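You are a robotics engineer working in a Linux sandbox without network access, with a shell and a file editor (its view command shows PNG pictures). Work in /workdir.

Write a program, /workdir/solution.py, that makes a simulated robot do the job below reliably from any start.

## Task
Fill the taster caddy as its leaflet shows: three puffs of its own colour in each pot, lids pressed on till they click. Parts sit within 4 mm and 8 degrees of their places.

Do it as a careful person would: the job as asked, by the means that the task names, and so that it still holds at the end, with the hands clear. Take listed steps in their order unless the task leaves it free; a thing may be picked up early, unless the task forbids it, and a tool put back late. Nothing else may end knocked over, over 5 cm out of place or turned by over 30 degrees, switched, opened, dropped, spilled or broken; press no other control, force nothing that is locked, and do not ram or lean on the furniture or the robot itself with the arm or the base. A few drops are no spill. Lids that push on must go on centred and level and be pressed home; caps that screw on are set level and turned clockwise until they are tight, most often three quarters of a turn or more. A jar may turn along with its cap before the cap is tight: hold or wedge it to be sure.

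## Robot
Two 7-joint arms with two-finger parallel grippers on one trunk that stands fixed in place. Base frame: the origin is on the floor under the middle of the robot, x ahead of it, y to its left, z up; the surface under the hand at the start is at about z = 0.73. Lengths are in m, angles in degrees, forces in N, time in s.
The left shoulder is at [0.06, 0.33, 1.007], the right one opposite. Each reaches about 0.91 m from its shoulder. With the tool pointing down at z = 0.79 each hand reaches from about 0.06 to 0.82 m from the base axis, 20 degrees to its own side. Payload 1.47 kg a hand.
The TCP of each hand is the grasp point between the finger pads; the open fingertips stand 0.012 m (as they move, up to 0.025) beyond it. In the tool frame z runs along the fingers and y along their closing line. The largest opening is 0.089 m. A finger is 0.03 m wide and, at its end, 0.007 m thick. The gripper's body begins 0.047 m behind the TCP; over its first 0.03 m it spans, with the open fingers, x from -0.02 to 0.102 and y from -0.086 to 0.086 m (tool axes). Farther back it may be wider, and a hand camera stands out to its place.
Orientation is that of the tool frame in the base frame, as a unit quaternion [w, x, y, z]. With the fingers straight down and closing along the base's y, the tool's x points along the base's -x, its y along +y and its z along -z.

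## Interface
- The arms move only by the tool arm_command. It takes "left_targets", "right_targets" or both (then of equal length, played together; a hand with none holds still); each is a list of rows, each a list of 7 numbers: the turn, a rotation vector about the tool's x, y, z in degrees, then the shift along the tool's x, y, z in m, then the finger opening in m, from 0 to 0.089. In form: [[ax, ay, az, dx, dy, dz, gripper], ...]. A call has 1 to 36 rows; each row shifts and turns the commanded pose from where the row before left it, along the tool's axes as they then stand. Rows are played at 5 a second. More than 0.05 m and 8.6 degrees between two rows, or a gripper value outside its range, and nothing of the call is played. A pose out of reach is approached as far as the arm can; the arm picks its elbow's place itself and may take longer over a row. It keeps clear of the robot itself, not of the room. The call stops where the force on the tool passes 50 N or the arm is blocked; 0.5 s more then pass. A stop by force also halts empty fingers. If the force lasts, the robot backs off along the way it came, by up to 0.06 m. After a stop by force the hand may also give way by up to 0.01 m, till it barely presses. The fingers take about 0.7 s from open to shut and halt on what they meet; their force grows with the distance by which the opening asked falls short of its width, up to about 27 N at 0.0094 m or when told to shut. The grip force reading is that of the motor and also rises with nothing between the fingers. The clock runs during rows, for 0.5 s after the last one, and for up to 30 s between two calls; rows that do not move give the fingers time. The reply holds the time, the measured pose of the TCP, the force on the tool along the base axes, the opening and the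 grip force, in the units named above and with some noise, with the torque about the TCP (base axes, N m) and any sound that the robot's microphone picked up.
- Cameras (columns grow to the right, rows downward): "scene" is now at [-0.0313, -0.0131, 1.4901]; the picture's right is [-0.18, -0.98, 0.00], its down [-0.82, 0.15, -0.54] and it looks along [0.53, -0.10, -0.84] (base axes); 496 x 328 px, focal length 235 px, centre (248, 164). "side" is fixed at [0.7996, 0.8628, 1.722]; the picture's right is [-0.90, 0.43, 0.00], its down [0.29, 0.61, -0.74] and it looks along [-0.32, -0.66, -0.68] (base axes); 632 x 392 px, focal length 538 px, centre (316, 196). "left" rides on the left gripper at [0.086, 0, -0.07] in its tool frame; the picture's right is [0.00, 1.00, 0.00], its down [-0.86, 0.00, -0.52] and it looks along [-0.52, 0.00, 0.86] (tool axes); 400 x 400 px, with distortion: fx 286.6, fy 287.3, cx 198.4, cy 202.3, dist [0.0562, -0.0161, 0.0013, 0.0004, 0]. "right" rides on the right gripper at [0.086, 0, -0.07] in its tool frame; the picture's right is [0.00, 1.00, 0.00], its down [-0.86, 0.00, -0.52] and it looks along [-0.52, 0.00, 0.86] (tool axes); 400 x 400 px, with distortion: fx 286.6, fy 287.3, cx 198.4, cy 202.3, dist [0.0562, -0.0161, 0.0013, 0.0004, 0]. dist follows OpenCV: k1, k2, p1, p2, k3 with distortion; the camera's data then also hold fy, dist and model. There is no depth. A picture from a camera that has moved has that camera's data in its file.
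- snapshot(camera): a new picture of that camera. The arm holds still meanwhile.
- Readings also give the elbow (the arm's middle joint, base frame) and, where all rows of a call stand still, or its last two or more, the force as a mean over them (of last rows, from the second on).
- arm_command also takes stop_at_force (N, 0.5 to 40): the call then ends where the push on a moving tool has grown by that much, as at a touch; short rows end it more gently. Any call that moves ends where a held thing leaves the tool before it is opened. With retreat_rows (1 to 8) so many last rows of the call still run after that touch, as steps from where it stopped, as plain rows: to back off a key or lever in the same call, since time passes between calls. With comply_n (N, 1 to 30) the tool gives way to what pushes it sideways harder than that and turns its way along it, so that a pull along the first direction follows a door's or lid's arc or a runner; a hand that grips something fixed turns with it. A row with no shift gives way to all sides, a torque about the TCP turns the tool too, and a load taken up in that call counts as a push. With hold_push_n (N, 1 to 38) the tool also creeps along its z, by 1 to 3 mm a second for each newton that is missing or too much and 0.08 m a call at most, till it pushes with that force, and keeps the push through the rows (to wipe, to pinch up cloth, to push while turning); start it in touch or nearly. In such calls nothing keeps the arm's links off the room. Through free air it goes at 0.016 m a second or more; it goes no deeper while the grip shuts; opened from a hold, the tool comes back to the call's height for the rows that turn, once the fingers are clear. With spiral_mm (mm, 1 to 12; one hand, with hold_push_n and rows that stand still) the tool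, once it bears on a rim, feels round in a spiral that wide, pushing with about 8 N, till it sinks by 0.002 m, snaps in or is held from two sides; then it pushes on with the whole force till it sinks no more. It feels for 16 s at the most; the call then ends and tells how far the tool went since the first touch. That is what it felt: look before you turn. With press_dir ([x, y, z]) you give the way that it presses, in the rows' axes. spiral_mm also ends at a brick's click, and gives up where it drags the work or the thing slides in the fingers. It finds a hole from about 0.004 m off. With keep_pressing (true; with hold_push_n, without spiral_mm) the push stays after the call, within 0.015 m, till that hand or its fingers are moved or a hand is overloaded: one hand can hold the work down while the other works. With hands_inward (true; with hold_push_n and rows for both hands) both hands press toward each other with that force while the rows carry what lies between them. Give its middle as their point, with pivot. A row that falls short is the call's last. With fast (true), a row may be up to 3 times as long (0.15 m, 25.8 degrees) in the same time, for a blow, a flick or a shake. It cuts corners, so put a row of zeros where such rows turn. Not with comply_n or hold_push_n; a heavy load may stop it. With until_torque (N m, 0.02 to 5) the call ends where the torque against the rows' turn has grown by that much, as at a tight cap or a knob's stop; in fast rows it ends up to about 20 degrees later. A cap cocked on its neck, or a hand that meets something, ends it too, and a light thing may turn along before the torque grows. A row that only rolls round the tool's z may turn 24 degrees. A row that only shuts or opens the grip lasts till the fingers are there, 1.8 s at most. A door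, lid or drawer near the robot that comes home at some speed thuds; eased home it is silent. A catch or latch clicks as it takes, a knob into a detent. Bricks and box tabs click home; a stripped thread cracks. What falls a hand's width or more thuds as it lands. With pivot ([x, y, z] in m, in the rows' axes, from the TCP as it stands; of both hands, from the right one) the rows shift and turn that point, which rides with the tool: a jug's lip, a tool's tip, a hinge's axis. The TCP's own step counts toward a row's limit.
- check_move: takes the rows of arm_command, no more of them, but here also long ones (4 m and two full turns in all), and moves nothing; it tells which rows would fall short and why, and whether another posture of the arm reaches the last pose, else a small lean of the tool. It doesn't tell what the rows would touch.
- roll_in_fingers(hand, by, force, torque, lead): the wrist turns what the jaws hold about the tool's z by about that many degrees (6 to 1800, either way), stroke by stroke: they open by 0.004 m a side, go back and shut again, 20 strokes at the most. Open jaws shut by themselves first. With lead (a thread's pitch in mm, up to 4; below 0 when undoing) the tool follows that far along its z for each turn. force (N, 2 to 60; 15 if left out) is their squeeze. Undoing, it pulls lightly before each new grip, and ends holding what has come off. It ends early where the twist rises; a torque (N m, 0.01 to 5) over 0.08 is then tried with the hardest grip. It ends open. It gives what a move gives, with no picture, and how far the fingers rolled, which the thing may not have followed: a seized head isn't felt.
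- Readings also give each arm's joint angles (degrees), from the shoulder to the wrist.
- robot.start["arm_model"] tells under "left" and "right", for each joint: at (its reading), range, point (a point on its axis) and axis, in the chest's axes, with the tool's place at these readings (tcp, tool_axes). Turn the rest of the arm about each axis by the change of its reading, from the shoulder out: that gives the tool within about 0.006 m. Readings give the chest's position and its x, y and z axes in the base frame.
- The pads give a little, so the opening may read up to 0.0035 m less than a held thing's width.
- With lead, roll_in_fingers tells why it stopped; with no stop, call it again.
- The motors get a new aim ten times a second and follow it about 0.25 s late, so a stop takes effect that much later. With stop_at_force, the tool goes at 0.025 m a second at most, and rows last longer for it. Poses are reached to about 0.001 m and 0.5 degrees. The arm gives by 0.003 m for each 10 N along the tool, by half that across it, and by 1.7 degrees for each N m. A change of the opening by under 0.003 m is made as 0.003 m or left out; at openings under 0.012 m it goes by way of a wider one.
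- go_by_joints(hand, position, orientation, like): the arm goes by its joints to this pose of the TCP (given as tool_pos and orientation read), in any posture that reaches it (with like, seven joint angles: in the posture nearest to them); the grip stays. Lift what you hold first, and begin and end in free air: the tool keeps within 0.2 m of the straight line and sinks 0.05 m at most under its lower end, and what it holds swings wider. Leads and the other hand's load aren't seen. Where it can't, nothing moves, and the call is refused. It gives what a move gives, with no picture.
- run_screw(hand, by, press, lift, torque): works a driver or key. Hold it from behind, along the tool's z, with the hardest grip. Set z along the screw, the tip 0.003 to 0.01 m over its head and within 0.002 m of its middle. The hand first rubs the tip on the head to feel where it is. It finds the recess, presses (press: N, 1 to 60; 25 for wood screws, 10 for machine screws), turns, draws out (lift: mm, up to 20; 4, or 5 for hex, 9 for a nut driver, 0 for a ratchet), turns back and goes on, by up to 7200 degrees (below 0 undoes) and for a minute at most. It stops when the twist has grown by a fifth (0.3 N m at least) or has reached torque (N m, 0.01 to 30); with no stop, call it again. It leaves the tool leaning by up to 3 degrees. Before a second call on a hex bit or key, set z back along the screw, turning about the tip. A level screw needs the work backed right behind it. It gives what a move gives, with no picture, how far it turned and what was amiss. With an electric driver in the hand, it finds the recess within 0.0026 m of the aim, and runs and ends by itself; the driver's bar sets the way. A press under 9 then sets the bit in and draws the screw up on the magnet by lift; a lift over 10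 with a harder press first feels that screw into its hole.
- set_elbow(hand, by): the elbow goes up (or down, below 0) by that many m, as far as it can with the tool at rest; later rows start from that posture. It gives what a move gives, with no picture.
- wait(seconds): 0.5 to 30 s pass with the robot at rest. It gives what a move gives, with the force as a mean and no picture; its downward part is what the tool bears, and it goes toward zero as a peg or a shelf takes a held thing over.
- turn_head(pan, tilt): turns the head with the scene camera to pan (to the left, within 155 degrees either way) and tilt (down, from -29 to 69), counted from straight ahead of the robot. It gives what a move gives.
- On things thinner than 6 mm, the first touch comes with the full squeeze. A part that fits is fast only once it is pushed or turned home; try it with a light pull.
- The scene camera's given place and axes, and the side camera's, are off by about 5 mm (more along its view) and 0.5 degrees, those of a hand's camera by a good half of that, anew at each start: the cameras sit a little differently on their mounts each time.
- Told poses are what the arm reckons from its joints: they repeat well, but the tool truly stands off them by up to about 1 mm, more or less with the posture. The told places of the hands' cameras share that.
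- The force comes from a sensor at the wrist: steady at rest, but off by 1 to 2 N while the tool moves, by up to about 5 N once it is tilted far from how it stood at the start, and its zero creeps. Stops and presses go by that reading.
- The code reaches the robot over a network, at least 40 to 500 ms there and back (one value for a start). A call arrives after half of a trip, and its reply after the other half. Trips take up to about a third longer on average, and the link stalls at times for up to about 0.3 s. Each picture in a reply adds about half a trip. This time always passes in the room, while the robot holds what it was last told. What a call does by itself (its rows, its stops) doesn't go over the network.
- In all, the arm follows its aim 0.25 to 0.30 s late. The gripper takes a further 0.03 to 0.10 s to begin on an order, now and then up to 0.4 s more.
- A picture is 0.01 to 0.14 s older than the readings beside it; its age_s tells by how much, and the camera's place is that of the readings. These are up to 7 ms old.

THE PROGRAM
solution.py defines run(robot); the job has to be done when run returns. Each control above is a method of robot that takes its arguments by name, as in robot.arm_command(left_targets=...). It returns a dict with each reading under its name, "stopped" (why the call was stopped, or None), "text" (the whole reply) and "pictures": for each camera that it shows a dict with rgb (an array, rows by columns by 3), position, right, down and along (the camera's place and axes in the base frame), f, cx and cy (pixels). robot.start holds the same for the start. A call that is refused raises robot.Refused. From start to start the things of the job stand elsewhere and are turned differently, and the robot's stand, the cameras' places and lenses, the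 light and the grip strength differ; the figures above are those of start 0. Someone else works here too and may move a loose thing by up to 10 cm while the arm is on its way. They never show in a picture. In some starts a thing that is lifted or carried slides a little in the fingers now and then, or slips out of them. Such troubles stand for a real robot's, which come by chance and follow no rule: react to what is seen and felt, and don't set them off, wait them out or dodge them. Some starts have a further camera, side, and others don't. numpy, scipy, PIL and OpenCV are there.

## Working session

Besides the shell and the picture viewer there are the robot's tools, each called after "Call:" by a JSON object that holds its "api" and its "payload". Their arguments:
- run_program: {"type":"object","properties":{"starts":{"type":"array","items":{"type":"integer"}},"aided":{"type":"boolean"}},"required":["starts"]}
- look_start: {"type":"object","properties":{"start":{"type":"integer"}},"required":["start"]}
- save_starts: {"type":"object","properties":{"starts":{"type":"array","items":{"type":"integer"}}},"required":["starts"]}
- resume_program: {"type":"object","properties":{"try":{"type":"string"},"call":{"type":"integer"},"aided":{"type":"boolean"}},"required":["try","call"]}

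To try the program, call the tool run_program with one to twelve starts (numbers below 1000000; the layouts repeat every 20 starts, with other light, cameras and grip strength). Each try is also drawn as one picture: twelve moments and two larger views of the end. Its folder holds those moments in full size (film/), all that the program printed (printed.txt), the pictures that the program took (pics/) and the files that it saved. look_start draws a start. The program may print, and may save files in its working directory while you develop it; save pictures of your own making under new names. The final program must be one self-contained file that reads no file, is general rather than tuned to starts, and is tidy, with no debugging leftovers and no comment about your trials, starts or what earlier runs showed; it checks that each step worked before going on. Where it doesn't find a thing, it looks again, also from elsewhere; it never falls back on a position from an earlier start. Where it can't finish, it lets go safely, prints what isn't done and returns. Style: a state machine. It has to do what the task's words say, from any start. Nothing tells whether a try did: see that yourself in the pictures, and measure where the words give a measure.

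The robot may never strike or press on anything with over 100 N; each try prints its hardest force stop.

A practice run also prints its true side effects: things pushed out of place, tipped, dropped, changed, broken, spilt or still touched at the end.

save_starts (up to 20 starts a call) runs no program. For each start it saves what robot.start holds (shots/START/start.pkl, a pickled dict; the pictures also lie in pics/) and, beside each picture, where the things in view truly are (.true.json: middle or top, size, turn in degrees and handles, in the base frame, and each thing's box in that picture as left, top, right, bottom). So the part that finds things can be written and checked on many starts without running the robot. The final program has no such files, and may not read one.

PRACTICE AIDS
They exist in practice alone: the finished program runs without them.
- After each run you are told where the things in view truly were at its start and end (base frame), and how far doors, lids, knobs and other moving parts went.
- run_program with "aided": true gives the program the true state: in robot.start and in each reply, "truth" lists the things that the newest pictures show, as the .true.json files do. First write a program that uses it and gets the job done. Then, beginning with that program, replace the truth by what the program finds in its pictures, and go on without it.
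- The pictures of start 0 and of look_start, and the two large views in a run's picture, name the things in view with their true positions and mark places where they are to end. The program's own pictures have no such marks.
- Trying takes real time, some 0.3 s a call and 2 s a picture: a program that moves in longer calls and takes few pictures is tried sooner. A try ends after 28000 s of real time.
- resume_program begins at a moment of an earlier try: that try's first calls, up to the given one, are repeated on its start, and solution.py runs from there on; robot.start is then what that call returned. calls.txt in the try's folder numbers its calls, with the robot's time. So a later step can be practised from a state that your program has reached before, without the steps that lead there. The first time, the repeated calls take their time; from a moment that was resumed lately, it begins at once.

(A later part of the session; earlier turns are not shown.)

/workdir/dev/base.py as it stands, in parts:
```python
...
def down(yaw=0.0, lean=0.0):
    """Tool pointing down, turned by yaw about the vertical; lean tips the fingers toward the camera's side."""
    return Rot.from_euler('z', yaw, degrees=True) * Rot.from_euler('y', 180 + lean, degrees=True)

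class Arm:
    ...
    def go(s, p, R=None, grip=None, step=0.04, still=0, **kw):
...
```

View /workdir/pics/m.png

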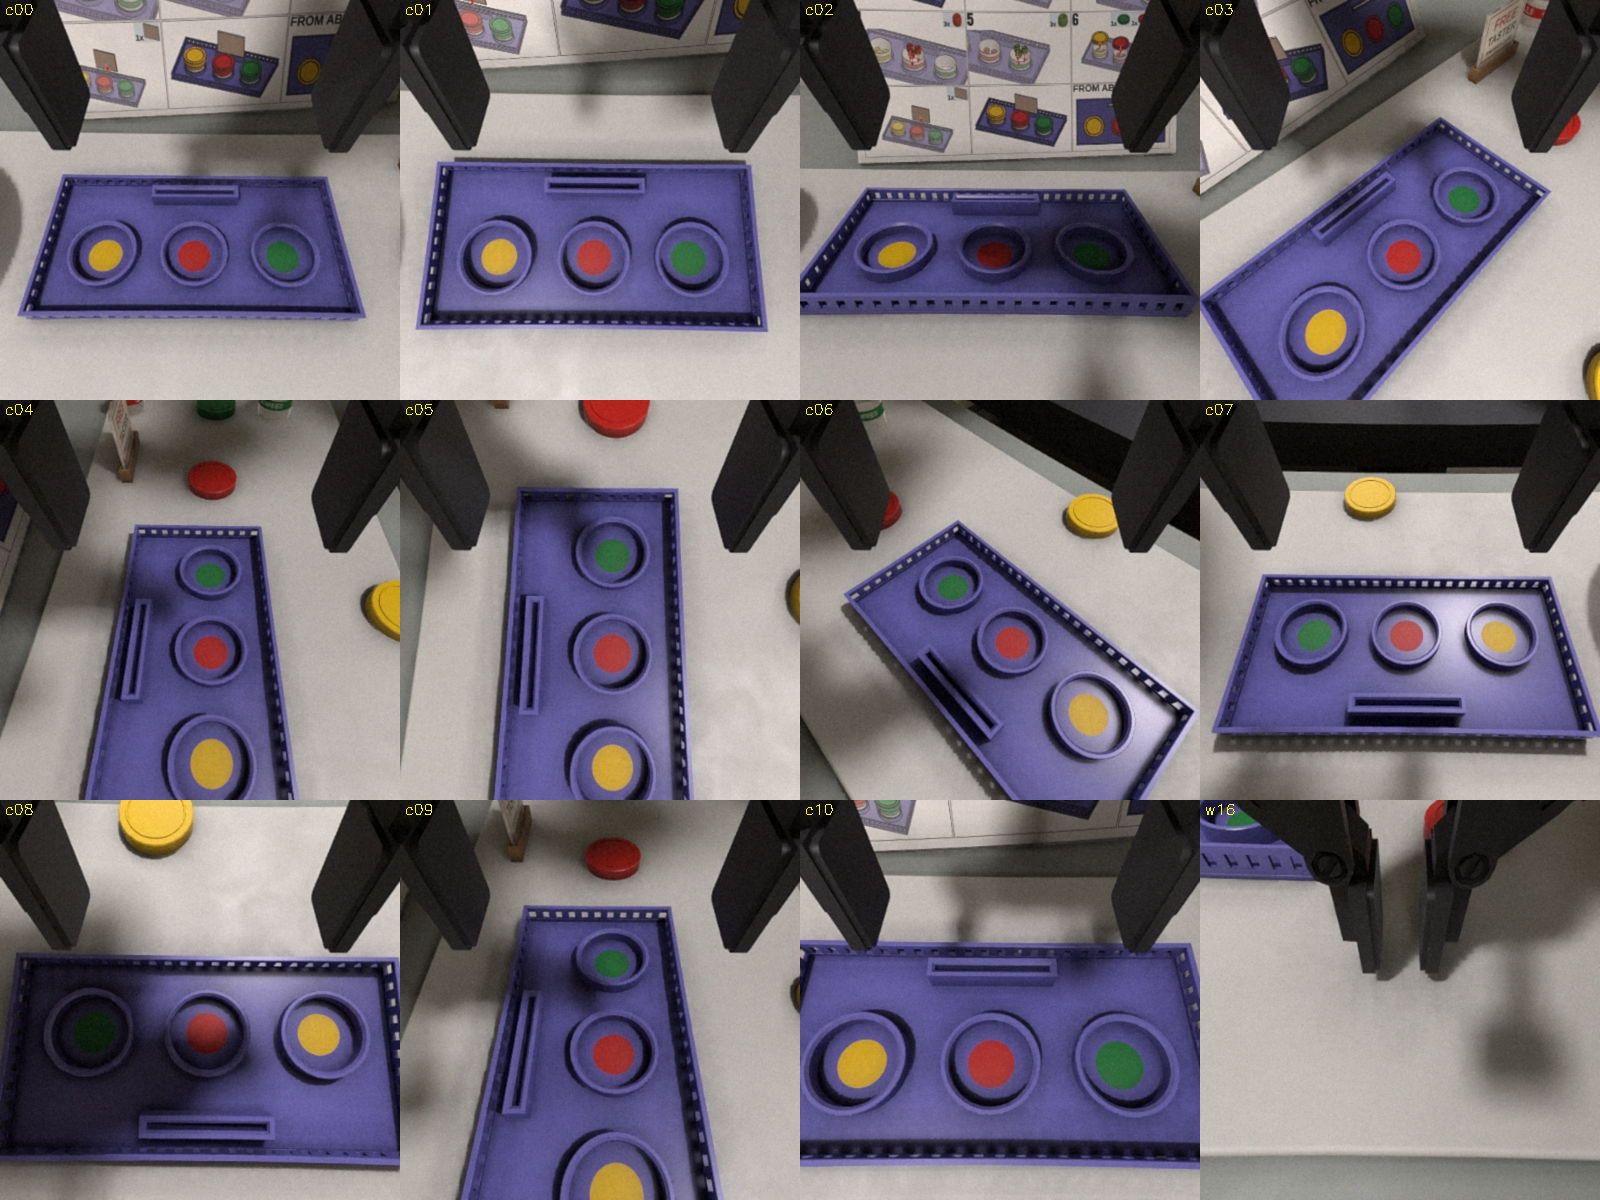

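View /workdir/pics/m2.png

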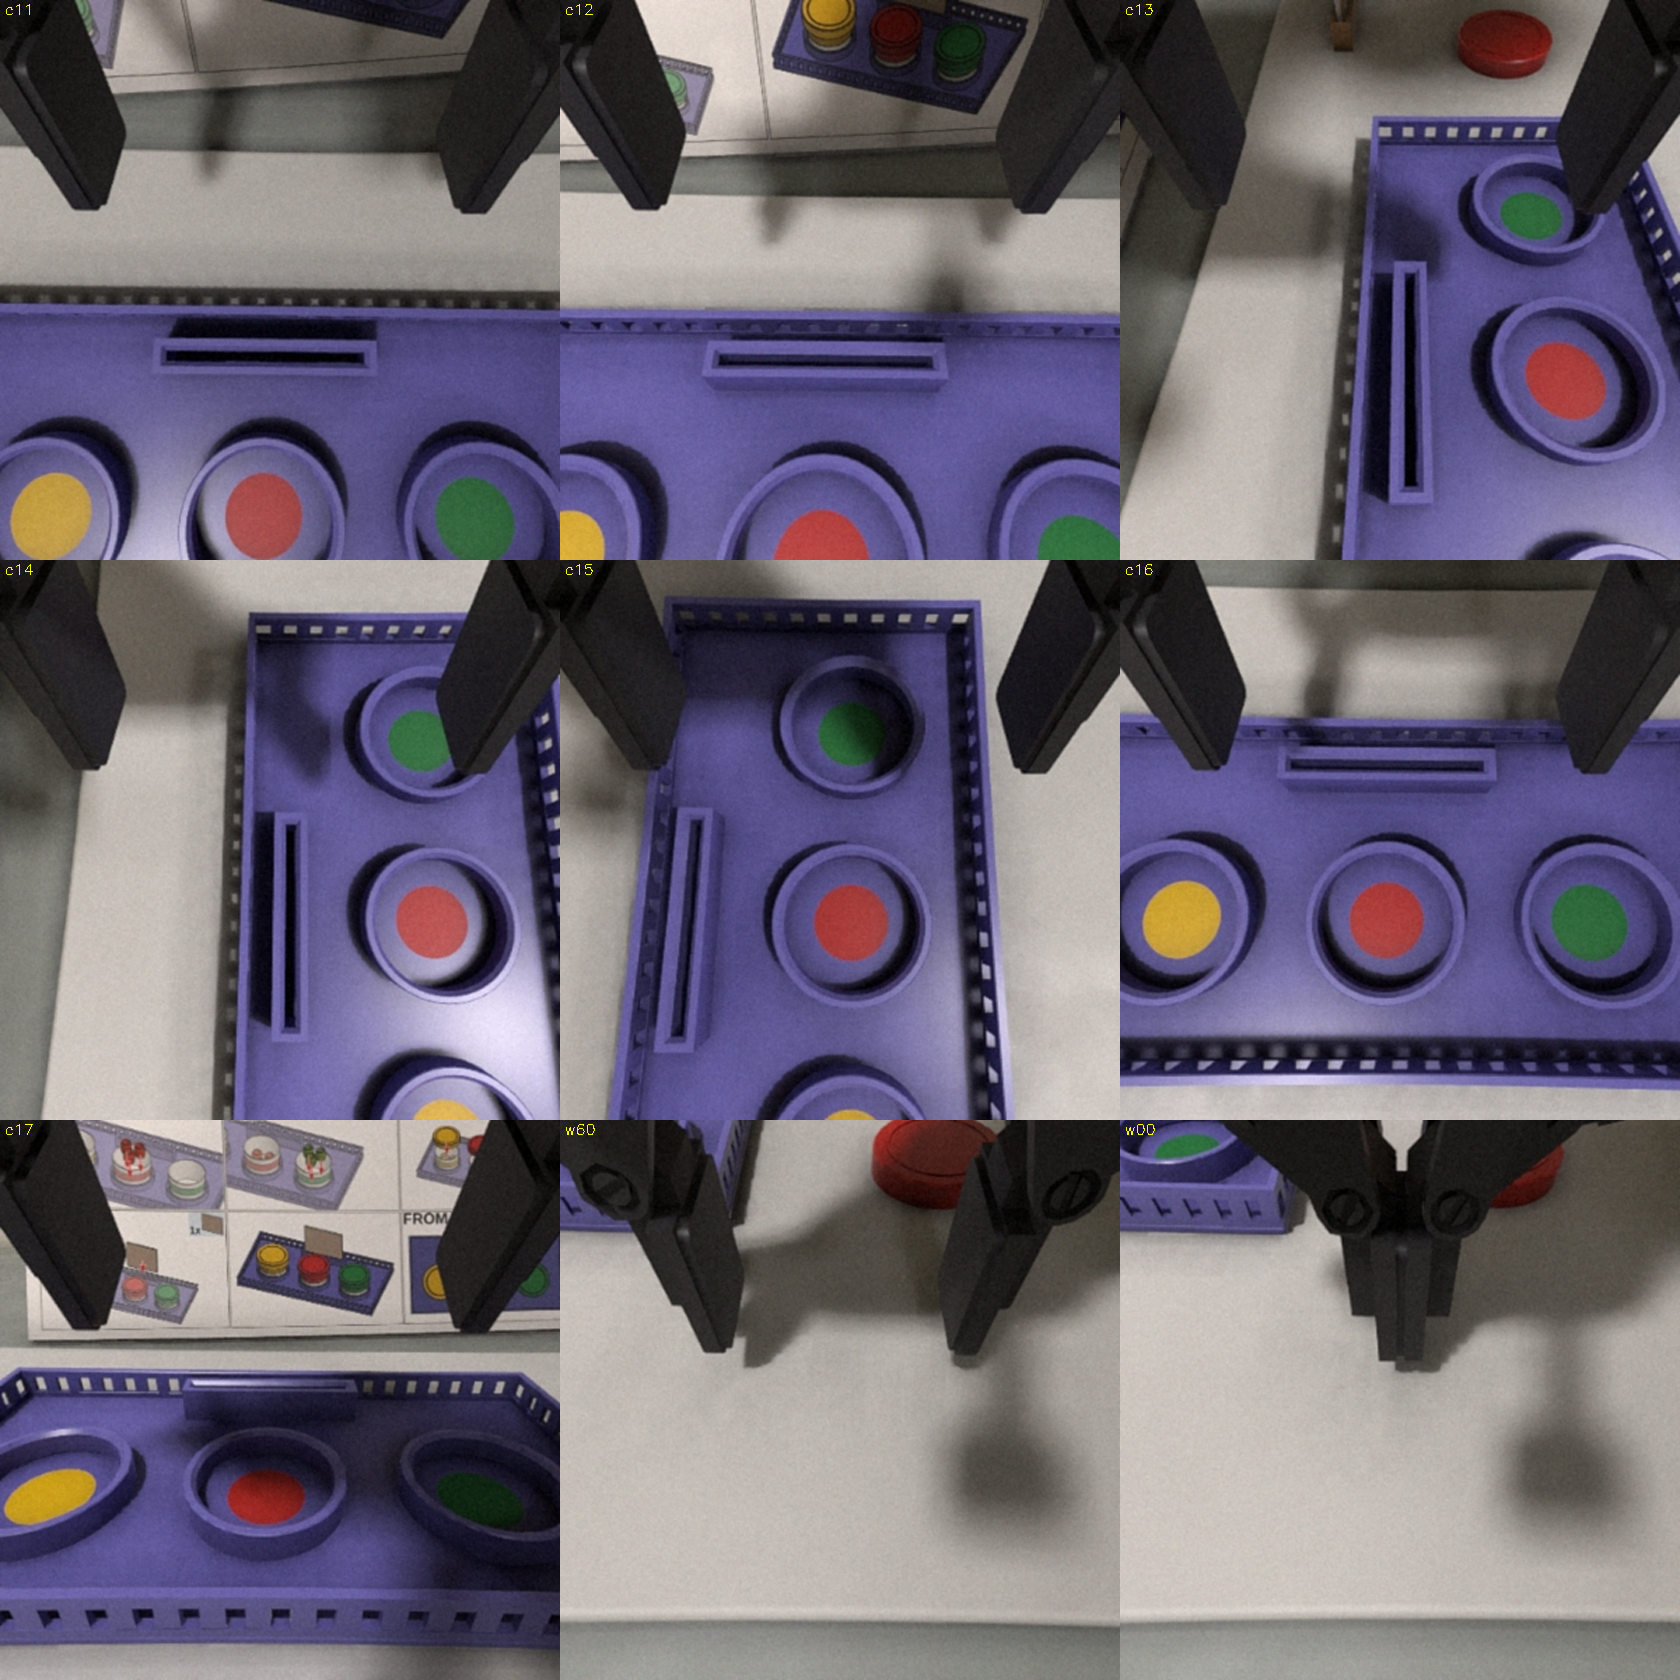

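```bash
cd /workdir; cat > dev/meas.py <<'EOF'
import pickle, glob, cv2, numpy as np
from scipy.spatial.transform import Rotation as Rot
from scipy.optimize import least_squares
class Cam:
    def __init__(s,p,fix=np.zeros(6)):
        s.p=p; s.rgb=p['rgb']; R=np.array([p['right'],p['down'],p['along']]).T
        s.R0=Rot.from_matrix(R).as_matrix(); s.o0=np.array(p['position'])
        s.K=np.array([[p['f'],0,p['cx']],[0,p.get('fy',p['f']),p['cy']],[0,0,1]]); s.d=np.array(p.get('dist',np.zeros(5)),float); s.fix(fix)
    def fix(s,f):
        s.o=s.o0+s.R0@f[:3]; s.R=s.R0@Rot.from_rotvec(f[3:6]).as_matrix()
    def proj(s,P):
        P=np.asarray(P,float); q=(P.reshape(-1,3)-s.o)@s.R
        return cv2.projectPoints(q,np.zeros(3),np.zeros(3),s.K,s.d)[0].reshape(P.shape[:-1]+(2,))
    def ray(s,uv):
        q=cv2.undistortPoints(np.asarray(uv,float).reshape(-1,1,2),s.K,s.d).reshape(-1,2)
        return np.c_[q,np.ones(len(q))]@s.R.T
    def hit(s,uv,z):
        d=s.ray(uv); return s.o+d*((z-s.o[2])/d[:,2:3])
    def ortho(s,c,z,half,res):
        n=int(half/res); g=np.arange(-n,n+1)*res
        X,Y=np.meshgrid(c[0]-g,c[1]-g,indexing='ij')
        uv=s.proj(np.stack([X,Y,np.full_like(X,z)],-1)).astype(np.float32)
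        return cv2.remap(s.rgb,uv[...,0],uv[...,1],cv2.INTER_CUBIC),X,Y
def load(f,fix=np.zeros(6)):
    r=pickle.load(open(f,'rb')); c=Cam(list(r['pictures'].values())[0],fix); c.r=r; return c
if __name__=='__main__':
    fs=sorted(glob.glob('runs/005_start0/c*.pkl')); cams=[load(f) for f in fs]
    dots=np.array([[.48,.09,.742],[.48,.015,.742],[.48,-.06,.742]])
    obs=[]
    for i,c in enumerate(cams):
        for k in range(3):
            im,X,Y=c.ortho(dots[k],.742,.022,.0004); im=im.astype(float)
            uv=c.proj(dots[k])
            if min(uv)<35 or max(uv)>365 or (i,k) in[(14,2),(13,2)]: continue
            v=[im[...,0]+im[...,1]-2*im[...,2], im[...,0]-im[...,2], im[...,1]-im[...,2]][k]/(im.sum(-1)+10)
            v=cv2.GaussianBlur(v,(0,0),1); t=(np.percentile(v,90)+np.percentile(v,40))/2
            m=v>t; P=np.array([X[m].mean(),Y[m].mean(),.742]); obs.append((i,k,c.proj(P),np.sqrt(m.sum()/np.pi)*.4))
    def res(x):
        for c in cams:c.fix(x[:6])
        D=x[6:].reshape(3,3)
        return np.concatenate([cams[i].proj(D[k])-uv for i,k,uv,_ in obs]+[x[:3]/.003*.3,x[3:6]/.005*.3])
    r=least_squares(res,np.r_[np.zeros(6),dots.ravel()],x_scale=.001,loss='soft_l1',f_scale=.5)
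    print(r.x[:3]*1000,np.degrees(r.x[3:6])); print(r.x[6:].reshape(3,3).round(4)); np.save('dev/fix0.npy',r.x[:6])
    for o,e in zip(obs,r.fun[:-6].reshape(-1,2)): print(o[0],o[1],e.round(2),round(o[3],2), end=' | ')
    print(np.sqrt(np.diag(np.linalg.inv(r.jac.T@r.jac)))*.5*1000)
    for i in (0,4,7,8):
        c=cams[i]; p,R,w=c.r['pose']; print(R.T@(c.o0-p), (R.T@c.R0).round(4))
EOF
python3 dev/meas.py
```

```text
[0.1596852  3.19025567 3.32393606] [-0.09365463 -0.10192668 -0.30009114]
[[ 0.4761  0.0961  0.7424]
 [ 0.4759  0.02    0.7423]
 [ 0.4758 -0.0561  0.7422]]
0 0 [0.   0.02] 14.1 | 0 1 [ 0.06 -0.02] 13.76 | 0 2 [ 0.11 -0.08] 13.53 | 1 0 [-0.19  0.16] 14.19 | 1 1 [-0.1  0.1] 13.93 | 1 2 [0.02 0.1 ] 13.72 | 2 0 [-0.23  0.14] 13.78 | 2 1 [0.1  0.06] 13.42 | 2 2 [-0.05 -0.03] 13.11 | 3 0 [ 0.56 -0.53] 13.8 | 3 1 [ 0.01 -0.02] 13.79 | 3 2 [0.13 0.02] 13.53 | 4 0 [-0.18 -1.33] 13.61 | 4 1 [-0.09 -0.18] 13.67 | 4 2 [0.08 0.05] 13.51 | 5 0 [-0.04 -1.51] 13.58 | 5 1 [ 0.  -0.2] 13.87 | 5 2 [ 0.12 -0.03] 13.81 | 6 0 [-0.26  0.09] 13.76 | 6 1 [0.17 0.27] 13.89 | 6 2 [ 0.02 -0.03] 13.62 | 7 0 [0.23 0.52] 13.61 | 7 1 [0.07 0.35] 13.7 | 7 2 [-0.    0.15] 13.78 | 8 0 [0.34 0.39] 14.1 | 8 1 [0.26 0.72] 14.03 | 8 2 [-0.04  0.33] 13.89 | 9 1 [-0.09  0.05] 13.69 | 9 2 [0.03 0.3 ] 13.65 | 10 0 [-0.47  0.25] 14.2 | 10 1 [-0.28  0.11] 13.96 | 10 2 [-0.12  0.11] 13.78 | 11 0 [ 0.1  -0.05] 14.06 | 11 1 [-0.06 -0.19] 13.98 | 11 2 [-0.02 -0.29] 13.8 | 13 1 [ 0.03 -0.29] 13.75 | 14 1 [0.39 0.02] 13.85 | 15 1 [ 0.24 -0.41] 14.02 | 15 2 [ 0.71 -0.51] 14.06 | 16 0 [-0.17  0.2 ] 14.25 | 16 1 [-0.11  0.13] 14.1 | 16 2 [0.14 0.13] 13.91 | 17 0 [-0.55  0.03] 13.56 | 17 1 [ 0.   -0.02] 13.41 | 17 2 [-0.34 -0.14] 13.03 | [0.3392661  0.32570458 0.45291121 1.45159152 1.56091849 2.56521879
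 0.24246481 0.21878024 0.27634372 0.11351849 0.10974316 0.26395435
 0.21980965 0.20686478 0.27608536]
[ 0.0867 -0.0009 -0.0704] [[ 1.200e-03 -8.558e-01 -5.173e-01]
 [ 1.000e+00  1.000e-03  6.000e-04]
 [ 0.000e+00 -5.173e-01  8.558e-01]]
[ 0.08660135 -0.0004536  -0.07019865] [[ 1.500e-03 -8.561e-01 -5.168e-01]
 [ 1.000e+00  8.000e-04  1.500e-03]
 [-8.000e-04 -5.168e-01  8.561e-01]]
[ 0.08704231 -0.00048503 -0.07042734] [[ 1.200e-03 -8.556e-01 -5.177e-01]
 [ 1.000e+00  1.000e-03  6.000e-04]
 [ 0.000e+00 -5.177e-01  8.556e-01]]
[ 0.08717784 -0.00049104 -0.07037644] [[ 1.600e-03 -8.553e-01 -5.181e-01]
 [ 1.000e+00  1.300e-03  1.000e-03]
 [-2.000e-04 -5.181e-01  8.553e-01]]
```

```bash
cd /workdir; cat > dev/m1.py <<'EOF'
import sys; sys.path.insert(0,'dev')
from meas import *
fix=np.load('dev/fix0.npy')
cams=[load(f'runs/005_start0/c{i:02d}.pkl',fix) for i in range(18)]
# pick points by hand in the rotated, scaled montages
def px(i,u,v,sc): return np.array([399.5-(u+.5)/sc+0,399.5-(v+.5)/sc])
def tri(L):
    A=np.zeros((3,3));B=np.zeros(3)
    for i,uv in L:
        d=cams[i].ray(uv)[0]; d/=np.linalg.norm(d); M=np.eye(3)-np.outer(d,d);A+=M;B+=M@cams[i].o
    return np.linalg.solve(A,B).round(4)
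print('slot corner far +y',tri([(11,px(11,154,338,1.4)),(12,px(12,709-560,340,1.4)),(14,px(14,273,1040-560,1.4)),(16,px(16,1281-1120,746-560,1.4)),(13,px(13,1390-1120,502,1.4))]))
print('slot corner far -y',tri([(11,px(11,376,339,1.4)),(12,px(12,940-560,341,1.4)),(14,px(14,275,813-560,1.4)),(16,px(16,1495-1120,748-560,1.4)),(13,px(13,1394-1120,262,1.4))]))
print('wall corner far -y',tri([(13,px(13,1373-1120,116,1.4)),(14,px(14,249,613-560,1.4)),(1,px(1,751-400,164,1)),(7,px(7,13,730-400,1))]))
print('wall corner near -y',tri([(15,px(15,980-560,601-560,1.4)),(1,px(1,768-400,331,1)),(7,px(7,63,575-400,1)),(0,px(0,365,317,1))]))
rows=[]
for z in (.752,.754,.756):
    rows.append(np.hstack([cams[i].ortho([.4759,.02],z,.04,.00025)[0] for i in (16,17,14,8)]))
rows.append(np.hstack([cams[i].ortho([.532,.02],.758,.05,.0003125)[0] for i in (11,12,13,16)]))
im=np.vstack(rows)
for k in range(4):
  for j in range(4):
    c=(160+321*k,160+321*j)
    if j<3:
        for r in (.025,.028): cv2.circle(im,c,int(r/.00025),(255,255,0),1)
    else:
        for a,b in((.036,.0025),(.04,.0065)): cv2.rectangle(im,(int(c[0]-a/.0003125),int(c[1]-b/.0003125)),(int(c[0]+a/.0003125),int(c[1]+b/.0003125)),(255,255,0),1)
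cv2.imwrite('pics/m.png',im[...,::-1])
EOF
python3 dev/m1.py
```

```text
slot corner far +y [0.5378 0.0594 0.7586]
slot corner far -y [ 0.5379 -0.0193  0.7585]
wall corner far -y [ 0.5492 -0.1043  0.7577]
wall corner near -y [ 0.4258 -0.1051  0.7562]
```

View /workdir/pics/m.png

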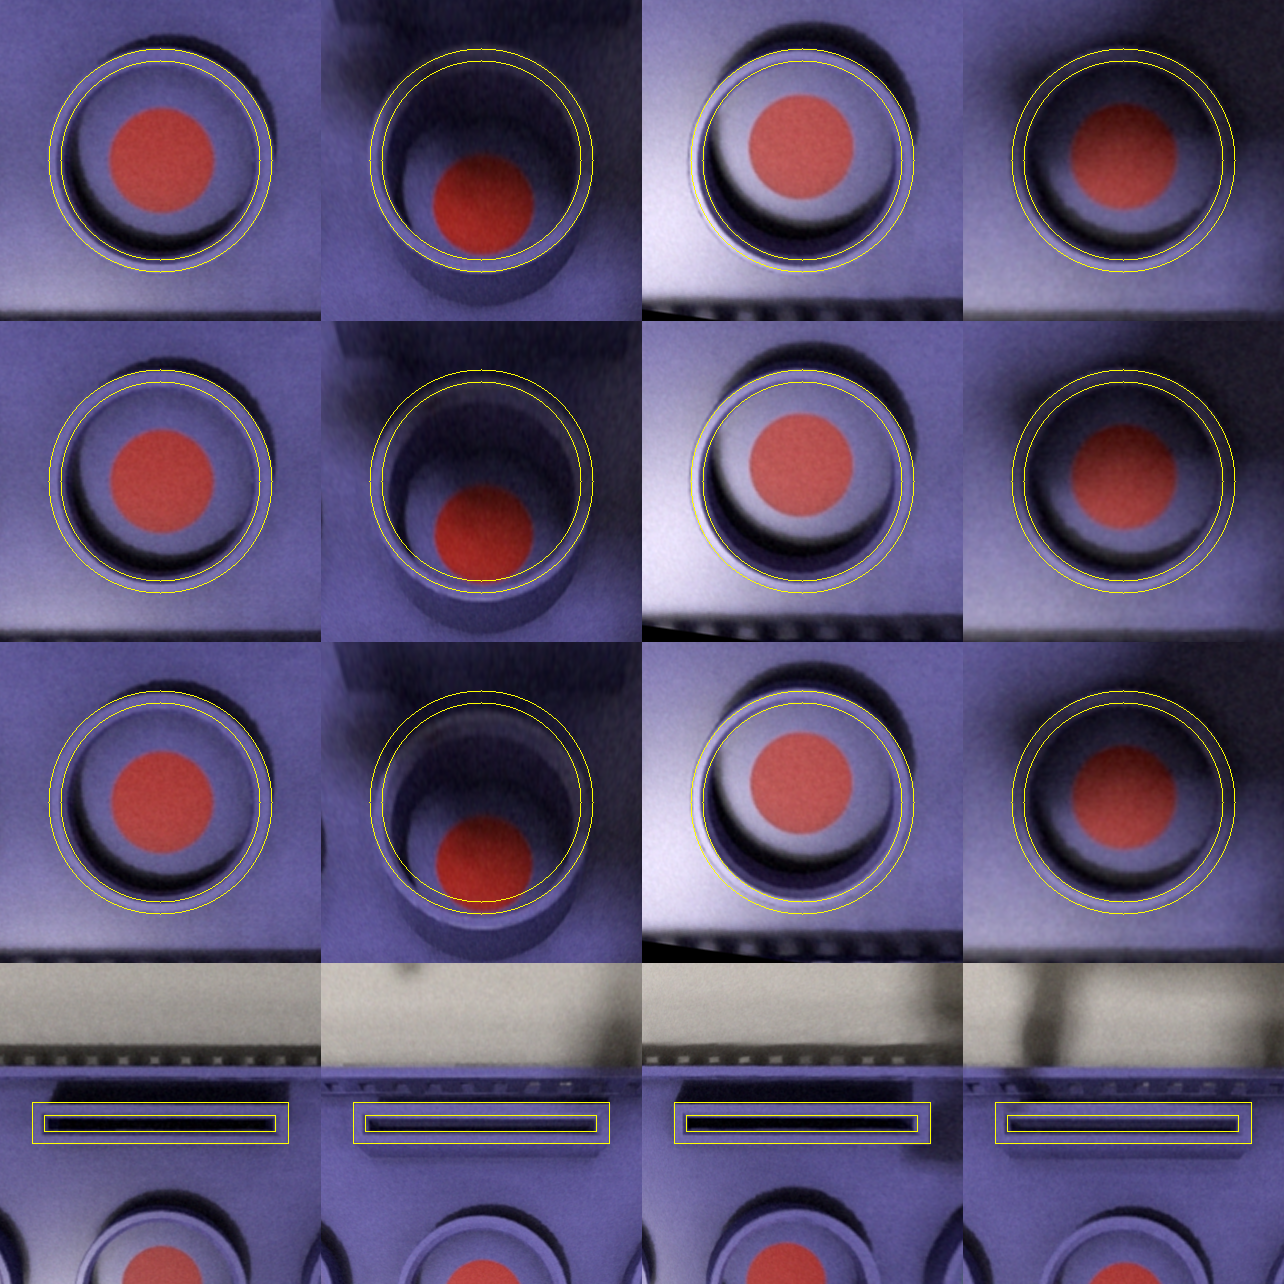

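```bash
cd /workdir; cat >> dev/base.py <<'EOF'

def ext(w):
    y = 0.035465 - (0.089 - w) / 2
    return 0.0122 + np.sqrt(0.055 ** 2 - y ** 2) - 0.042039

class Dev:
    def __init__(s, robot):
        s.robot = robot; s.L, s.R = Arm(robot, 'left'), Arm(robot, 'right'); s.truth = robot.start.get('truth'); s.n = 0
    def snap(s, A, name):
        r = s.robot.snapshot(camera=A.side)
        r['pose'] = (A.mp, A.mR.as_matrix(), A.w)
        s.n += 1
        pickle.dump(r, open(f'{s.n:02d}_{name}.pkl', 'wb'))
        s.truth = r.get('truth')
    def things(s, name):
        t = s.truth['things'] if isinstance(s.truth, dict) else s.truth
        return [a for a in t if a['name'] == name]
    def show(s, name):
        print('  truth', name, [(a['centre'], a['yaw'], a['tilt'], a['size']) for a in s.things(name)])
    def say(s, A, tag):
        r = A.last
        known = ('clock', 'left_', 'right_', 'chest', 'head', 'left j', 'right j')
        print(tag, 'p', A.mp, 'f', A.f, 'tq', r[A.side + '_torque'], 'w', A.w, 'ff', r[A.side + '_finger_force'], [l[:130] for l in r['text'].split('\n') if not l.startswith(known)])
EOF
cat dev/base.py > solution.py; cat >> solution.py <<'EOF'

def run(robot):
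    D = Dev(robot); L, R = D.L, D.R
    L.go([0.36, 0.45, 1.0], down(0))
    wells = dict(cheese=[0.476, 0.096], chilli=[0.476, 0.02], seaweed=[0.476, -0.056])
    for name, yaw, ws in (('seaweed', -90, [0.056, 0.053, 0.05]), ('chilli', -90, [0.054, 0.051, 0.048, 0.045, 0.042, 0.0]), ('cheese', -90, [0.054, 0.049])):
        c = D.things(name + ' pot')[0]['centre']
        z = c[2] + 0.018 - 0.014 + ext(0.05)
        R.go([*R.p[:2], 0.9]); R.go([c[0], c[1], 0.88], down(yaw), 0.07); R.go([c[0], c[1], z + 0.04], still=2)
        D.snap(R, name + '_pre')
        R.go([c[0], c[1], z], step=0.01)
        for w in ws:
            R.go(R.p, grip=w, still=2); D.say(R, f'{name} ask {w}')
        R.go([c[0], c[1], 0.86], step=0.02); D.say(R, 'lifted'); D.snap(R, name + '_held'); D.show(name + ' pot')
        R.go([*wells[name], 0.86], down(-90)); R.go([*wells[name], 0.81], step=0.02); D.snap(R, name + '_over'); D.show(name + ' pot')
        R.go([*wells[name], 0.775], step=0.002, stop_at_force=3); D.say(R, 'set')
        R.go(R.p, grip=0.066, still=2); R.go(R.p + [0, 0, 0.05], step=0.02); D.snap(R, name + '_in'); D.show(name + ' pot')
    R.go([0.4, -0.3, 0.92], down(-30))
    i = 0
    for name, asks in (('cheese', [[0.022, 0.019, 0.016, 0.013], [0.021, 0.018, 0.015], [0.02, 0.014]]), ('chilli', [[0.022, 0.012], [0.01], [0.0]])):
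        for k, ws in enumerate(asks):
            c = [a['centre'] for a in D.things(name + ' puff') if a['centre'][1] > 0.15][0]
            L.go([*L.p[:2], 0.87]); L.go([c[0], c[1], 0.85], down(0), 0.032); L.go([c[0], c[1], 0.80], still=2); D.snap(L, 'puff_pre')
            L.go([c[0], c[1], 0.7485 + ext(0.016)], step=0.01)
            for w in ws:
                L.go(L.p, grip=w, still=2); D.say(L, f'{name} ask {w}')
            L.go([c[0], c[1], 0.85], step=0.02); D.say(L, 'lifted'); D.snap(L, 'puff_held')
            a = 2 * np.pi * k / 3
            t = np.array(wells[name]) + 0.004 * np.array([np.cos(a), np.sin(a)])
            L.go([*t, 0.85]); L.go([*t, 0.78 + ext(0.016)], step=0.02)
            L.go(L.p, grip=0.024, still=3); L.go([*t, 0.84]); D.snap(L, 'puff_in'); D.show(name + ' puff')
    L.go([0.36, 0.45, 0.95], down(0))
    for name, lid, ws in (('seaweed', 'green', [0.062, 0.059, 0.056]), ('chilli', 'red', [0.06, 0.054, 0.05]), ('cheese', 'yellow', [0.055])):
        c = D.things(lid + ' pot lid')[0]['centre']
        z = 0.7395 + ext(0.056)
        R.go([*R.p[:2], 0.9]); R.go([c[0], c[1], 0.88], down(-90), 0.07); R.go([c[0], c[1], z + 0.04], still=2)
        D.snap(R, lid + '_pre')
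        R.go([c[0], c[1], z], step=0.01)
        for w in ws:
            R.go(R.p, grip=w, still=2); D.say(R, f'{lid} ask {w}')
        R.go([c[0], c[1], 0.87], step=0.02); D.say(R, 'lifted'); D.snap(R, lid + '_held'); D.show(lid + ' pot lid')
        t = D.things(name + ' pot')[0]['centre'][:2]
        R.go([*t, 0.87]); R.go([*t, z + 0.047], step=0.02); D.snap(R, lid + '_over')
        R.go([*t, z + 0.02], step=0.002, stop_at_force=3); D.say(R, 'touch')
        for k in range(10):
            R.go(R.p - [0, 0, 0.001], still=1); D.say(R, 'press')
            if R.f[2] > 30: break
        R.go(R.p + [0, 0, 0.004]); D.say(R, 'ease')
        R.go(R.p, grip=0.07, still=2); R.go(R.p + [0, 0, 0.05], step=0.02); D.snap(R, lid + '_on'); D.show(lid + ' pot lid'); D.show(name + ' pot')
    c = D.things('taster sign')[0]['centre']
    R.go([*R.p[:2], 0.9]); R.go([c[0], c[1], 0.88], down(-90), 0.03); D.snap(R, 'sign_pre')
    R.go([c[0], c[1], 0.79 + ext(0.003)], step=0.01); R.go(R.p, grip=0.0, still=3); D.say(R, 'sign')
    R.go(R.p + [0, 0, 0.05], step=0.01); D.say(R, 'lifted'); D.snap(R, 'sign_held'); D.show('taster sign')
    R.go([0.532, 0.02, R.p[2]]); R.go(R.p - [0, 0, 0.025], step=0.01); D.snap(R, 'sign_over'); D.show('taster sign')
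    R.go(R.p - [0, 0, 0.03], step=0.001, stop_at_force=4); D.say(R, 'in')
    R.go(R.p, grip=0.02, still=3); R.go(R.p + [0, 0, 0.05], step=0.02); D.snap(R, 'sign_in'); D.show('taster sign')
EOF
```

```text
(no output)
```

Call:
{"api": "run_program", "payload": {"starts": [0], "aided": true}}

```text
start 0: the program ran to its end; ended at 353 s after 237 calls; force stops 0; side effects: taster puff chilli2 broken; picture: runs/006_start0/film.png
truly, at the start (base frame, m): cheese pot middle [0.376, -0.424, 0.753], turned 148.0 degrees; cheese puff middle [0.44, 0.357, 0.75], turned 48.0 degrees; cheese puff middle [0.399, 0.305, 0.75], turned -173.0 degrees; cheese puff middle [0.467, 0.319, 0.75], turned 59.0 degrees; chilli pot middle [0.591, -0.352, 0.756], turned 142.0 degrees; chilli puff middle [0.431, 0.292, 0.75], turned 155.0 degrees; chilli puff middle [0.414, 0.247, 0.75], turned 119.0 degrees; chilli puff middle [0.472, 0.275, 0.75], turned -62.0 degrees; seaweed pot middle [0.383, -0.345, 0.756], turned -90.0 degrees; seaweed puff middle [0.501, 0.344, 0.75], turned 173.0 degrees; seaweed puff middle [0.521, 0.285, 0.75], turned 153.0 degrees; seaweed puff middle [0.48, 0.233, 0.75], turned -161.0 degrees; taster sign middle [0.574, -0.23, 0.773], turned -90.0 degrees; yellow pot lid middle [0.31, -0.02, 0.743], turned -166.0 degrees; red pot lid middle [0.473, -0.192, 0.743], turned 165.0 degrees; green pot lid middle [0.466, -0.354, 0.743], turned -45.0 degrees
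truly, at the end (base frame, m): cheese pot middle [0.475, 0.097, 0.76], turned 146.0 degrees; cheese puff middle [0.487, 0.093, 0.754], turned 47.0 degrees; cheese puff middle [0.471, 0.107, 0.753], turned -91.0 degrees; cheese puff middle [0.473, 0.086, 0.754], turned -161.0 degrees; chilli pot middle [0.477, 0.021, 0.76], turned 143.0 degrees; chilli puff middle [0.487, 0.02, 0.754], turned 177.0 degrees; chilli puff middle [0.472, 0.017, 0.753], turned 22.0 degrees; chilli puff middle [0.474, 0.015, 0.768], turned -78.0 degrees; seaweed pot middle [0.478, -0.056, 0.76], turned -90.0 degrees; seaweed puff middle [0.501, 0.344, 0.75], turned 173.0 degrees; seaweed puff middle [0.522, 0.285, 0.75], turned 153.0 degrees; seaweed puff middle [0.48, 0.233, 0.75], turned -161.0 degrees; taster sign middle [0.534, 0.02, 0.777], turned -90.0 degrees; yellow pot lid middle [0.475, 0.097, 0.777], turned -165.0 degrees; red pot lid middle [0.477, 0.021, 0.777], turned 165.0 degrees; green pot lid middle [0.478, -0.057, 0.777], turned -45.0 degrees
, 0.02] w 0.0567 ff 15.9 []
  truth red pot lid [([0.477, 0.021, 0.777], 165.0, 0, [0.057, 0.057, 0.01])]
  truth chilli pot [([0.477, 0.021, 0.76], 143.0, 0, [0.051, 0.051, 0.036])]
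yellow ask 0.055 p [ 0.3087 -0.0211  0.7614] f [-0.4 -0.4  0.2] tq [0.04, -0.03, 0.01] w 0.0567 ff 18.0 []
lifted p [ 0.309  -0.0206  0.87  ] f [-0.2 -0.3 -0.2] tq [0.04, -0.02, 0.01] w 0.0567 ff 17.8 []
  truth yellow pot lid [([0.309, -0.019, 0.852], -166.0, 0, [0.057, 0.057, 0.01])]
touch p [0.4748 0.0976 0.8005] f [ 0.1 -0.7 -0.5] tq [0.1, 0.01, 0.01] w 0.0567 ff 17.7 ["stopped in row 6 (right hand): the force on the tool changed by as much as was asked; the commanded pose now lies on the row's lin"]
press p [0.4751 0.0964 0.7998] f [ 0.1 -0.2 -0.3] tq [0.03, 0.03, 0.0] w 0.0567 ff 17.9 []
press p [0.4751 0.0963 0.7987] f [ 0.1 -0.2 -0.4] tq [0.03, 0.02, 0.01] w 0.0567 ff 17.8 []
press p [0.4751 0.0964 0.7977] f [ 0.  -0.4 -0.3] tq [0.03, -0.03, 0.01] w 0.0567 ff 17.8 []
press p [0.4751 0.0965 0.7967] f [-0.2 -0.3 -0.2] tq [0.04, -0.03, 0.0] w 0.0567 ff 17.6 []
press p [0.4752 0.0966 0.7964] f [-0.3 -0.3  1.5] tq [0.1, -0.04, 0.0] w 0.0567 ff 17.4 []
press p [0.4752 0.0965 0.796 ] f [-0.3 -0.4  2.2] tq [0.13, -0.03, 0.0] w 0.0567 ff 17.5 []
press p [0.4755 0.0967 0.7948] f [-0.1 -0.6  2.5] tq [0.1, -0.03, 0.0] w 0.0567 ff 17.7 []
press p [0.4752 0.0966 0.7944] f [ 0.5 -1.   3.4] tq [0.08, -0.03, 0.0] w 0.0567 ff 17.8 []
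press p [0.4755 0.0967 0.7943] f [-0.3 -0.9  3.8] tq [0.09, 0.0, 0.0] w 0.0567 ff 18.3 []
press p [0.4755 0.0969 0.7942] f [-0.1 -1.5  5.1] tq [0.08, -0.02, 0.01] w 0.0567 ff 17.8 []
ease p [0.4749 0.0965 0.7945] f [ 0.8 -0.6  1.3] tq [0.06, -0.04, -0.01] w 0.0567 ff 17.7 []
  truth yellow pot lid [([0.475, 0.097, 0.777], -165.0, 0, [0.057, 0.057, 0.01])]
  truth cheese pot [([0.475, 0.097, 0.76], 146.0, 0, [0.051, 0.051, 0.036])]
sign p [ 0.5741 -0.2309  0.8154] f [-1.  -0.4  0.2] tq [0.07, 0.05, 0.01] w 0.0028 ff 23.8 []
lifted p [ 0.5744 -0.2306  0.865 ] f [ 0.2 -0.7 -0.3] tq [0.09, 0.02, 0.01] w 0.0028 ff 23.5 []
  truth taster sign [([0.574, -0.23, 0.823], -90.0, 0, [0.07, 0.003, 0.07])]
  truth taster sign [([0.531, 0.02, 0.794], -90.0, 0, [0.07, 0.003, 0.07])]
in p [0.5324 0.0192 0.8226] f [0.  0.1 0.1] tq [0.08, -0.06, 0.01] w 0.0028 ff 23.3 ["stopped in row 22 (right hand): the force on the tool changed by as much as was asked; the commanded pose now lies on the row's li"]
  truth taster sign [([0.534, 0.02, 0.777], -90.0, 3, [0.07, 0.003, 0.07])]
```

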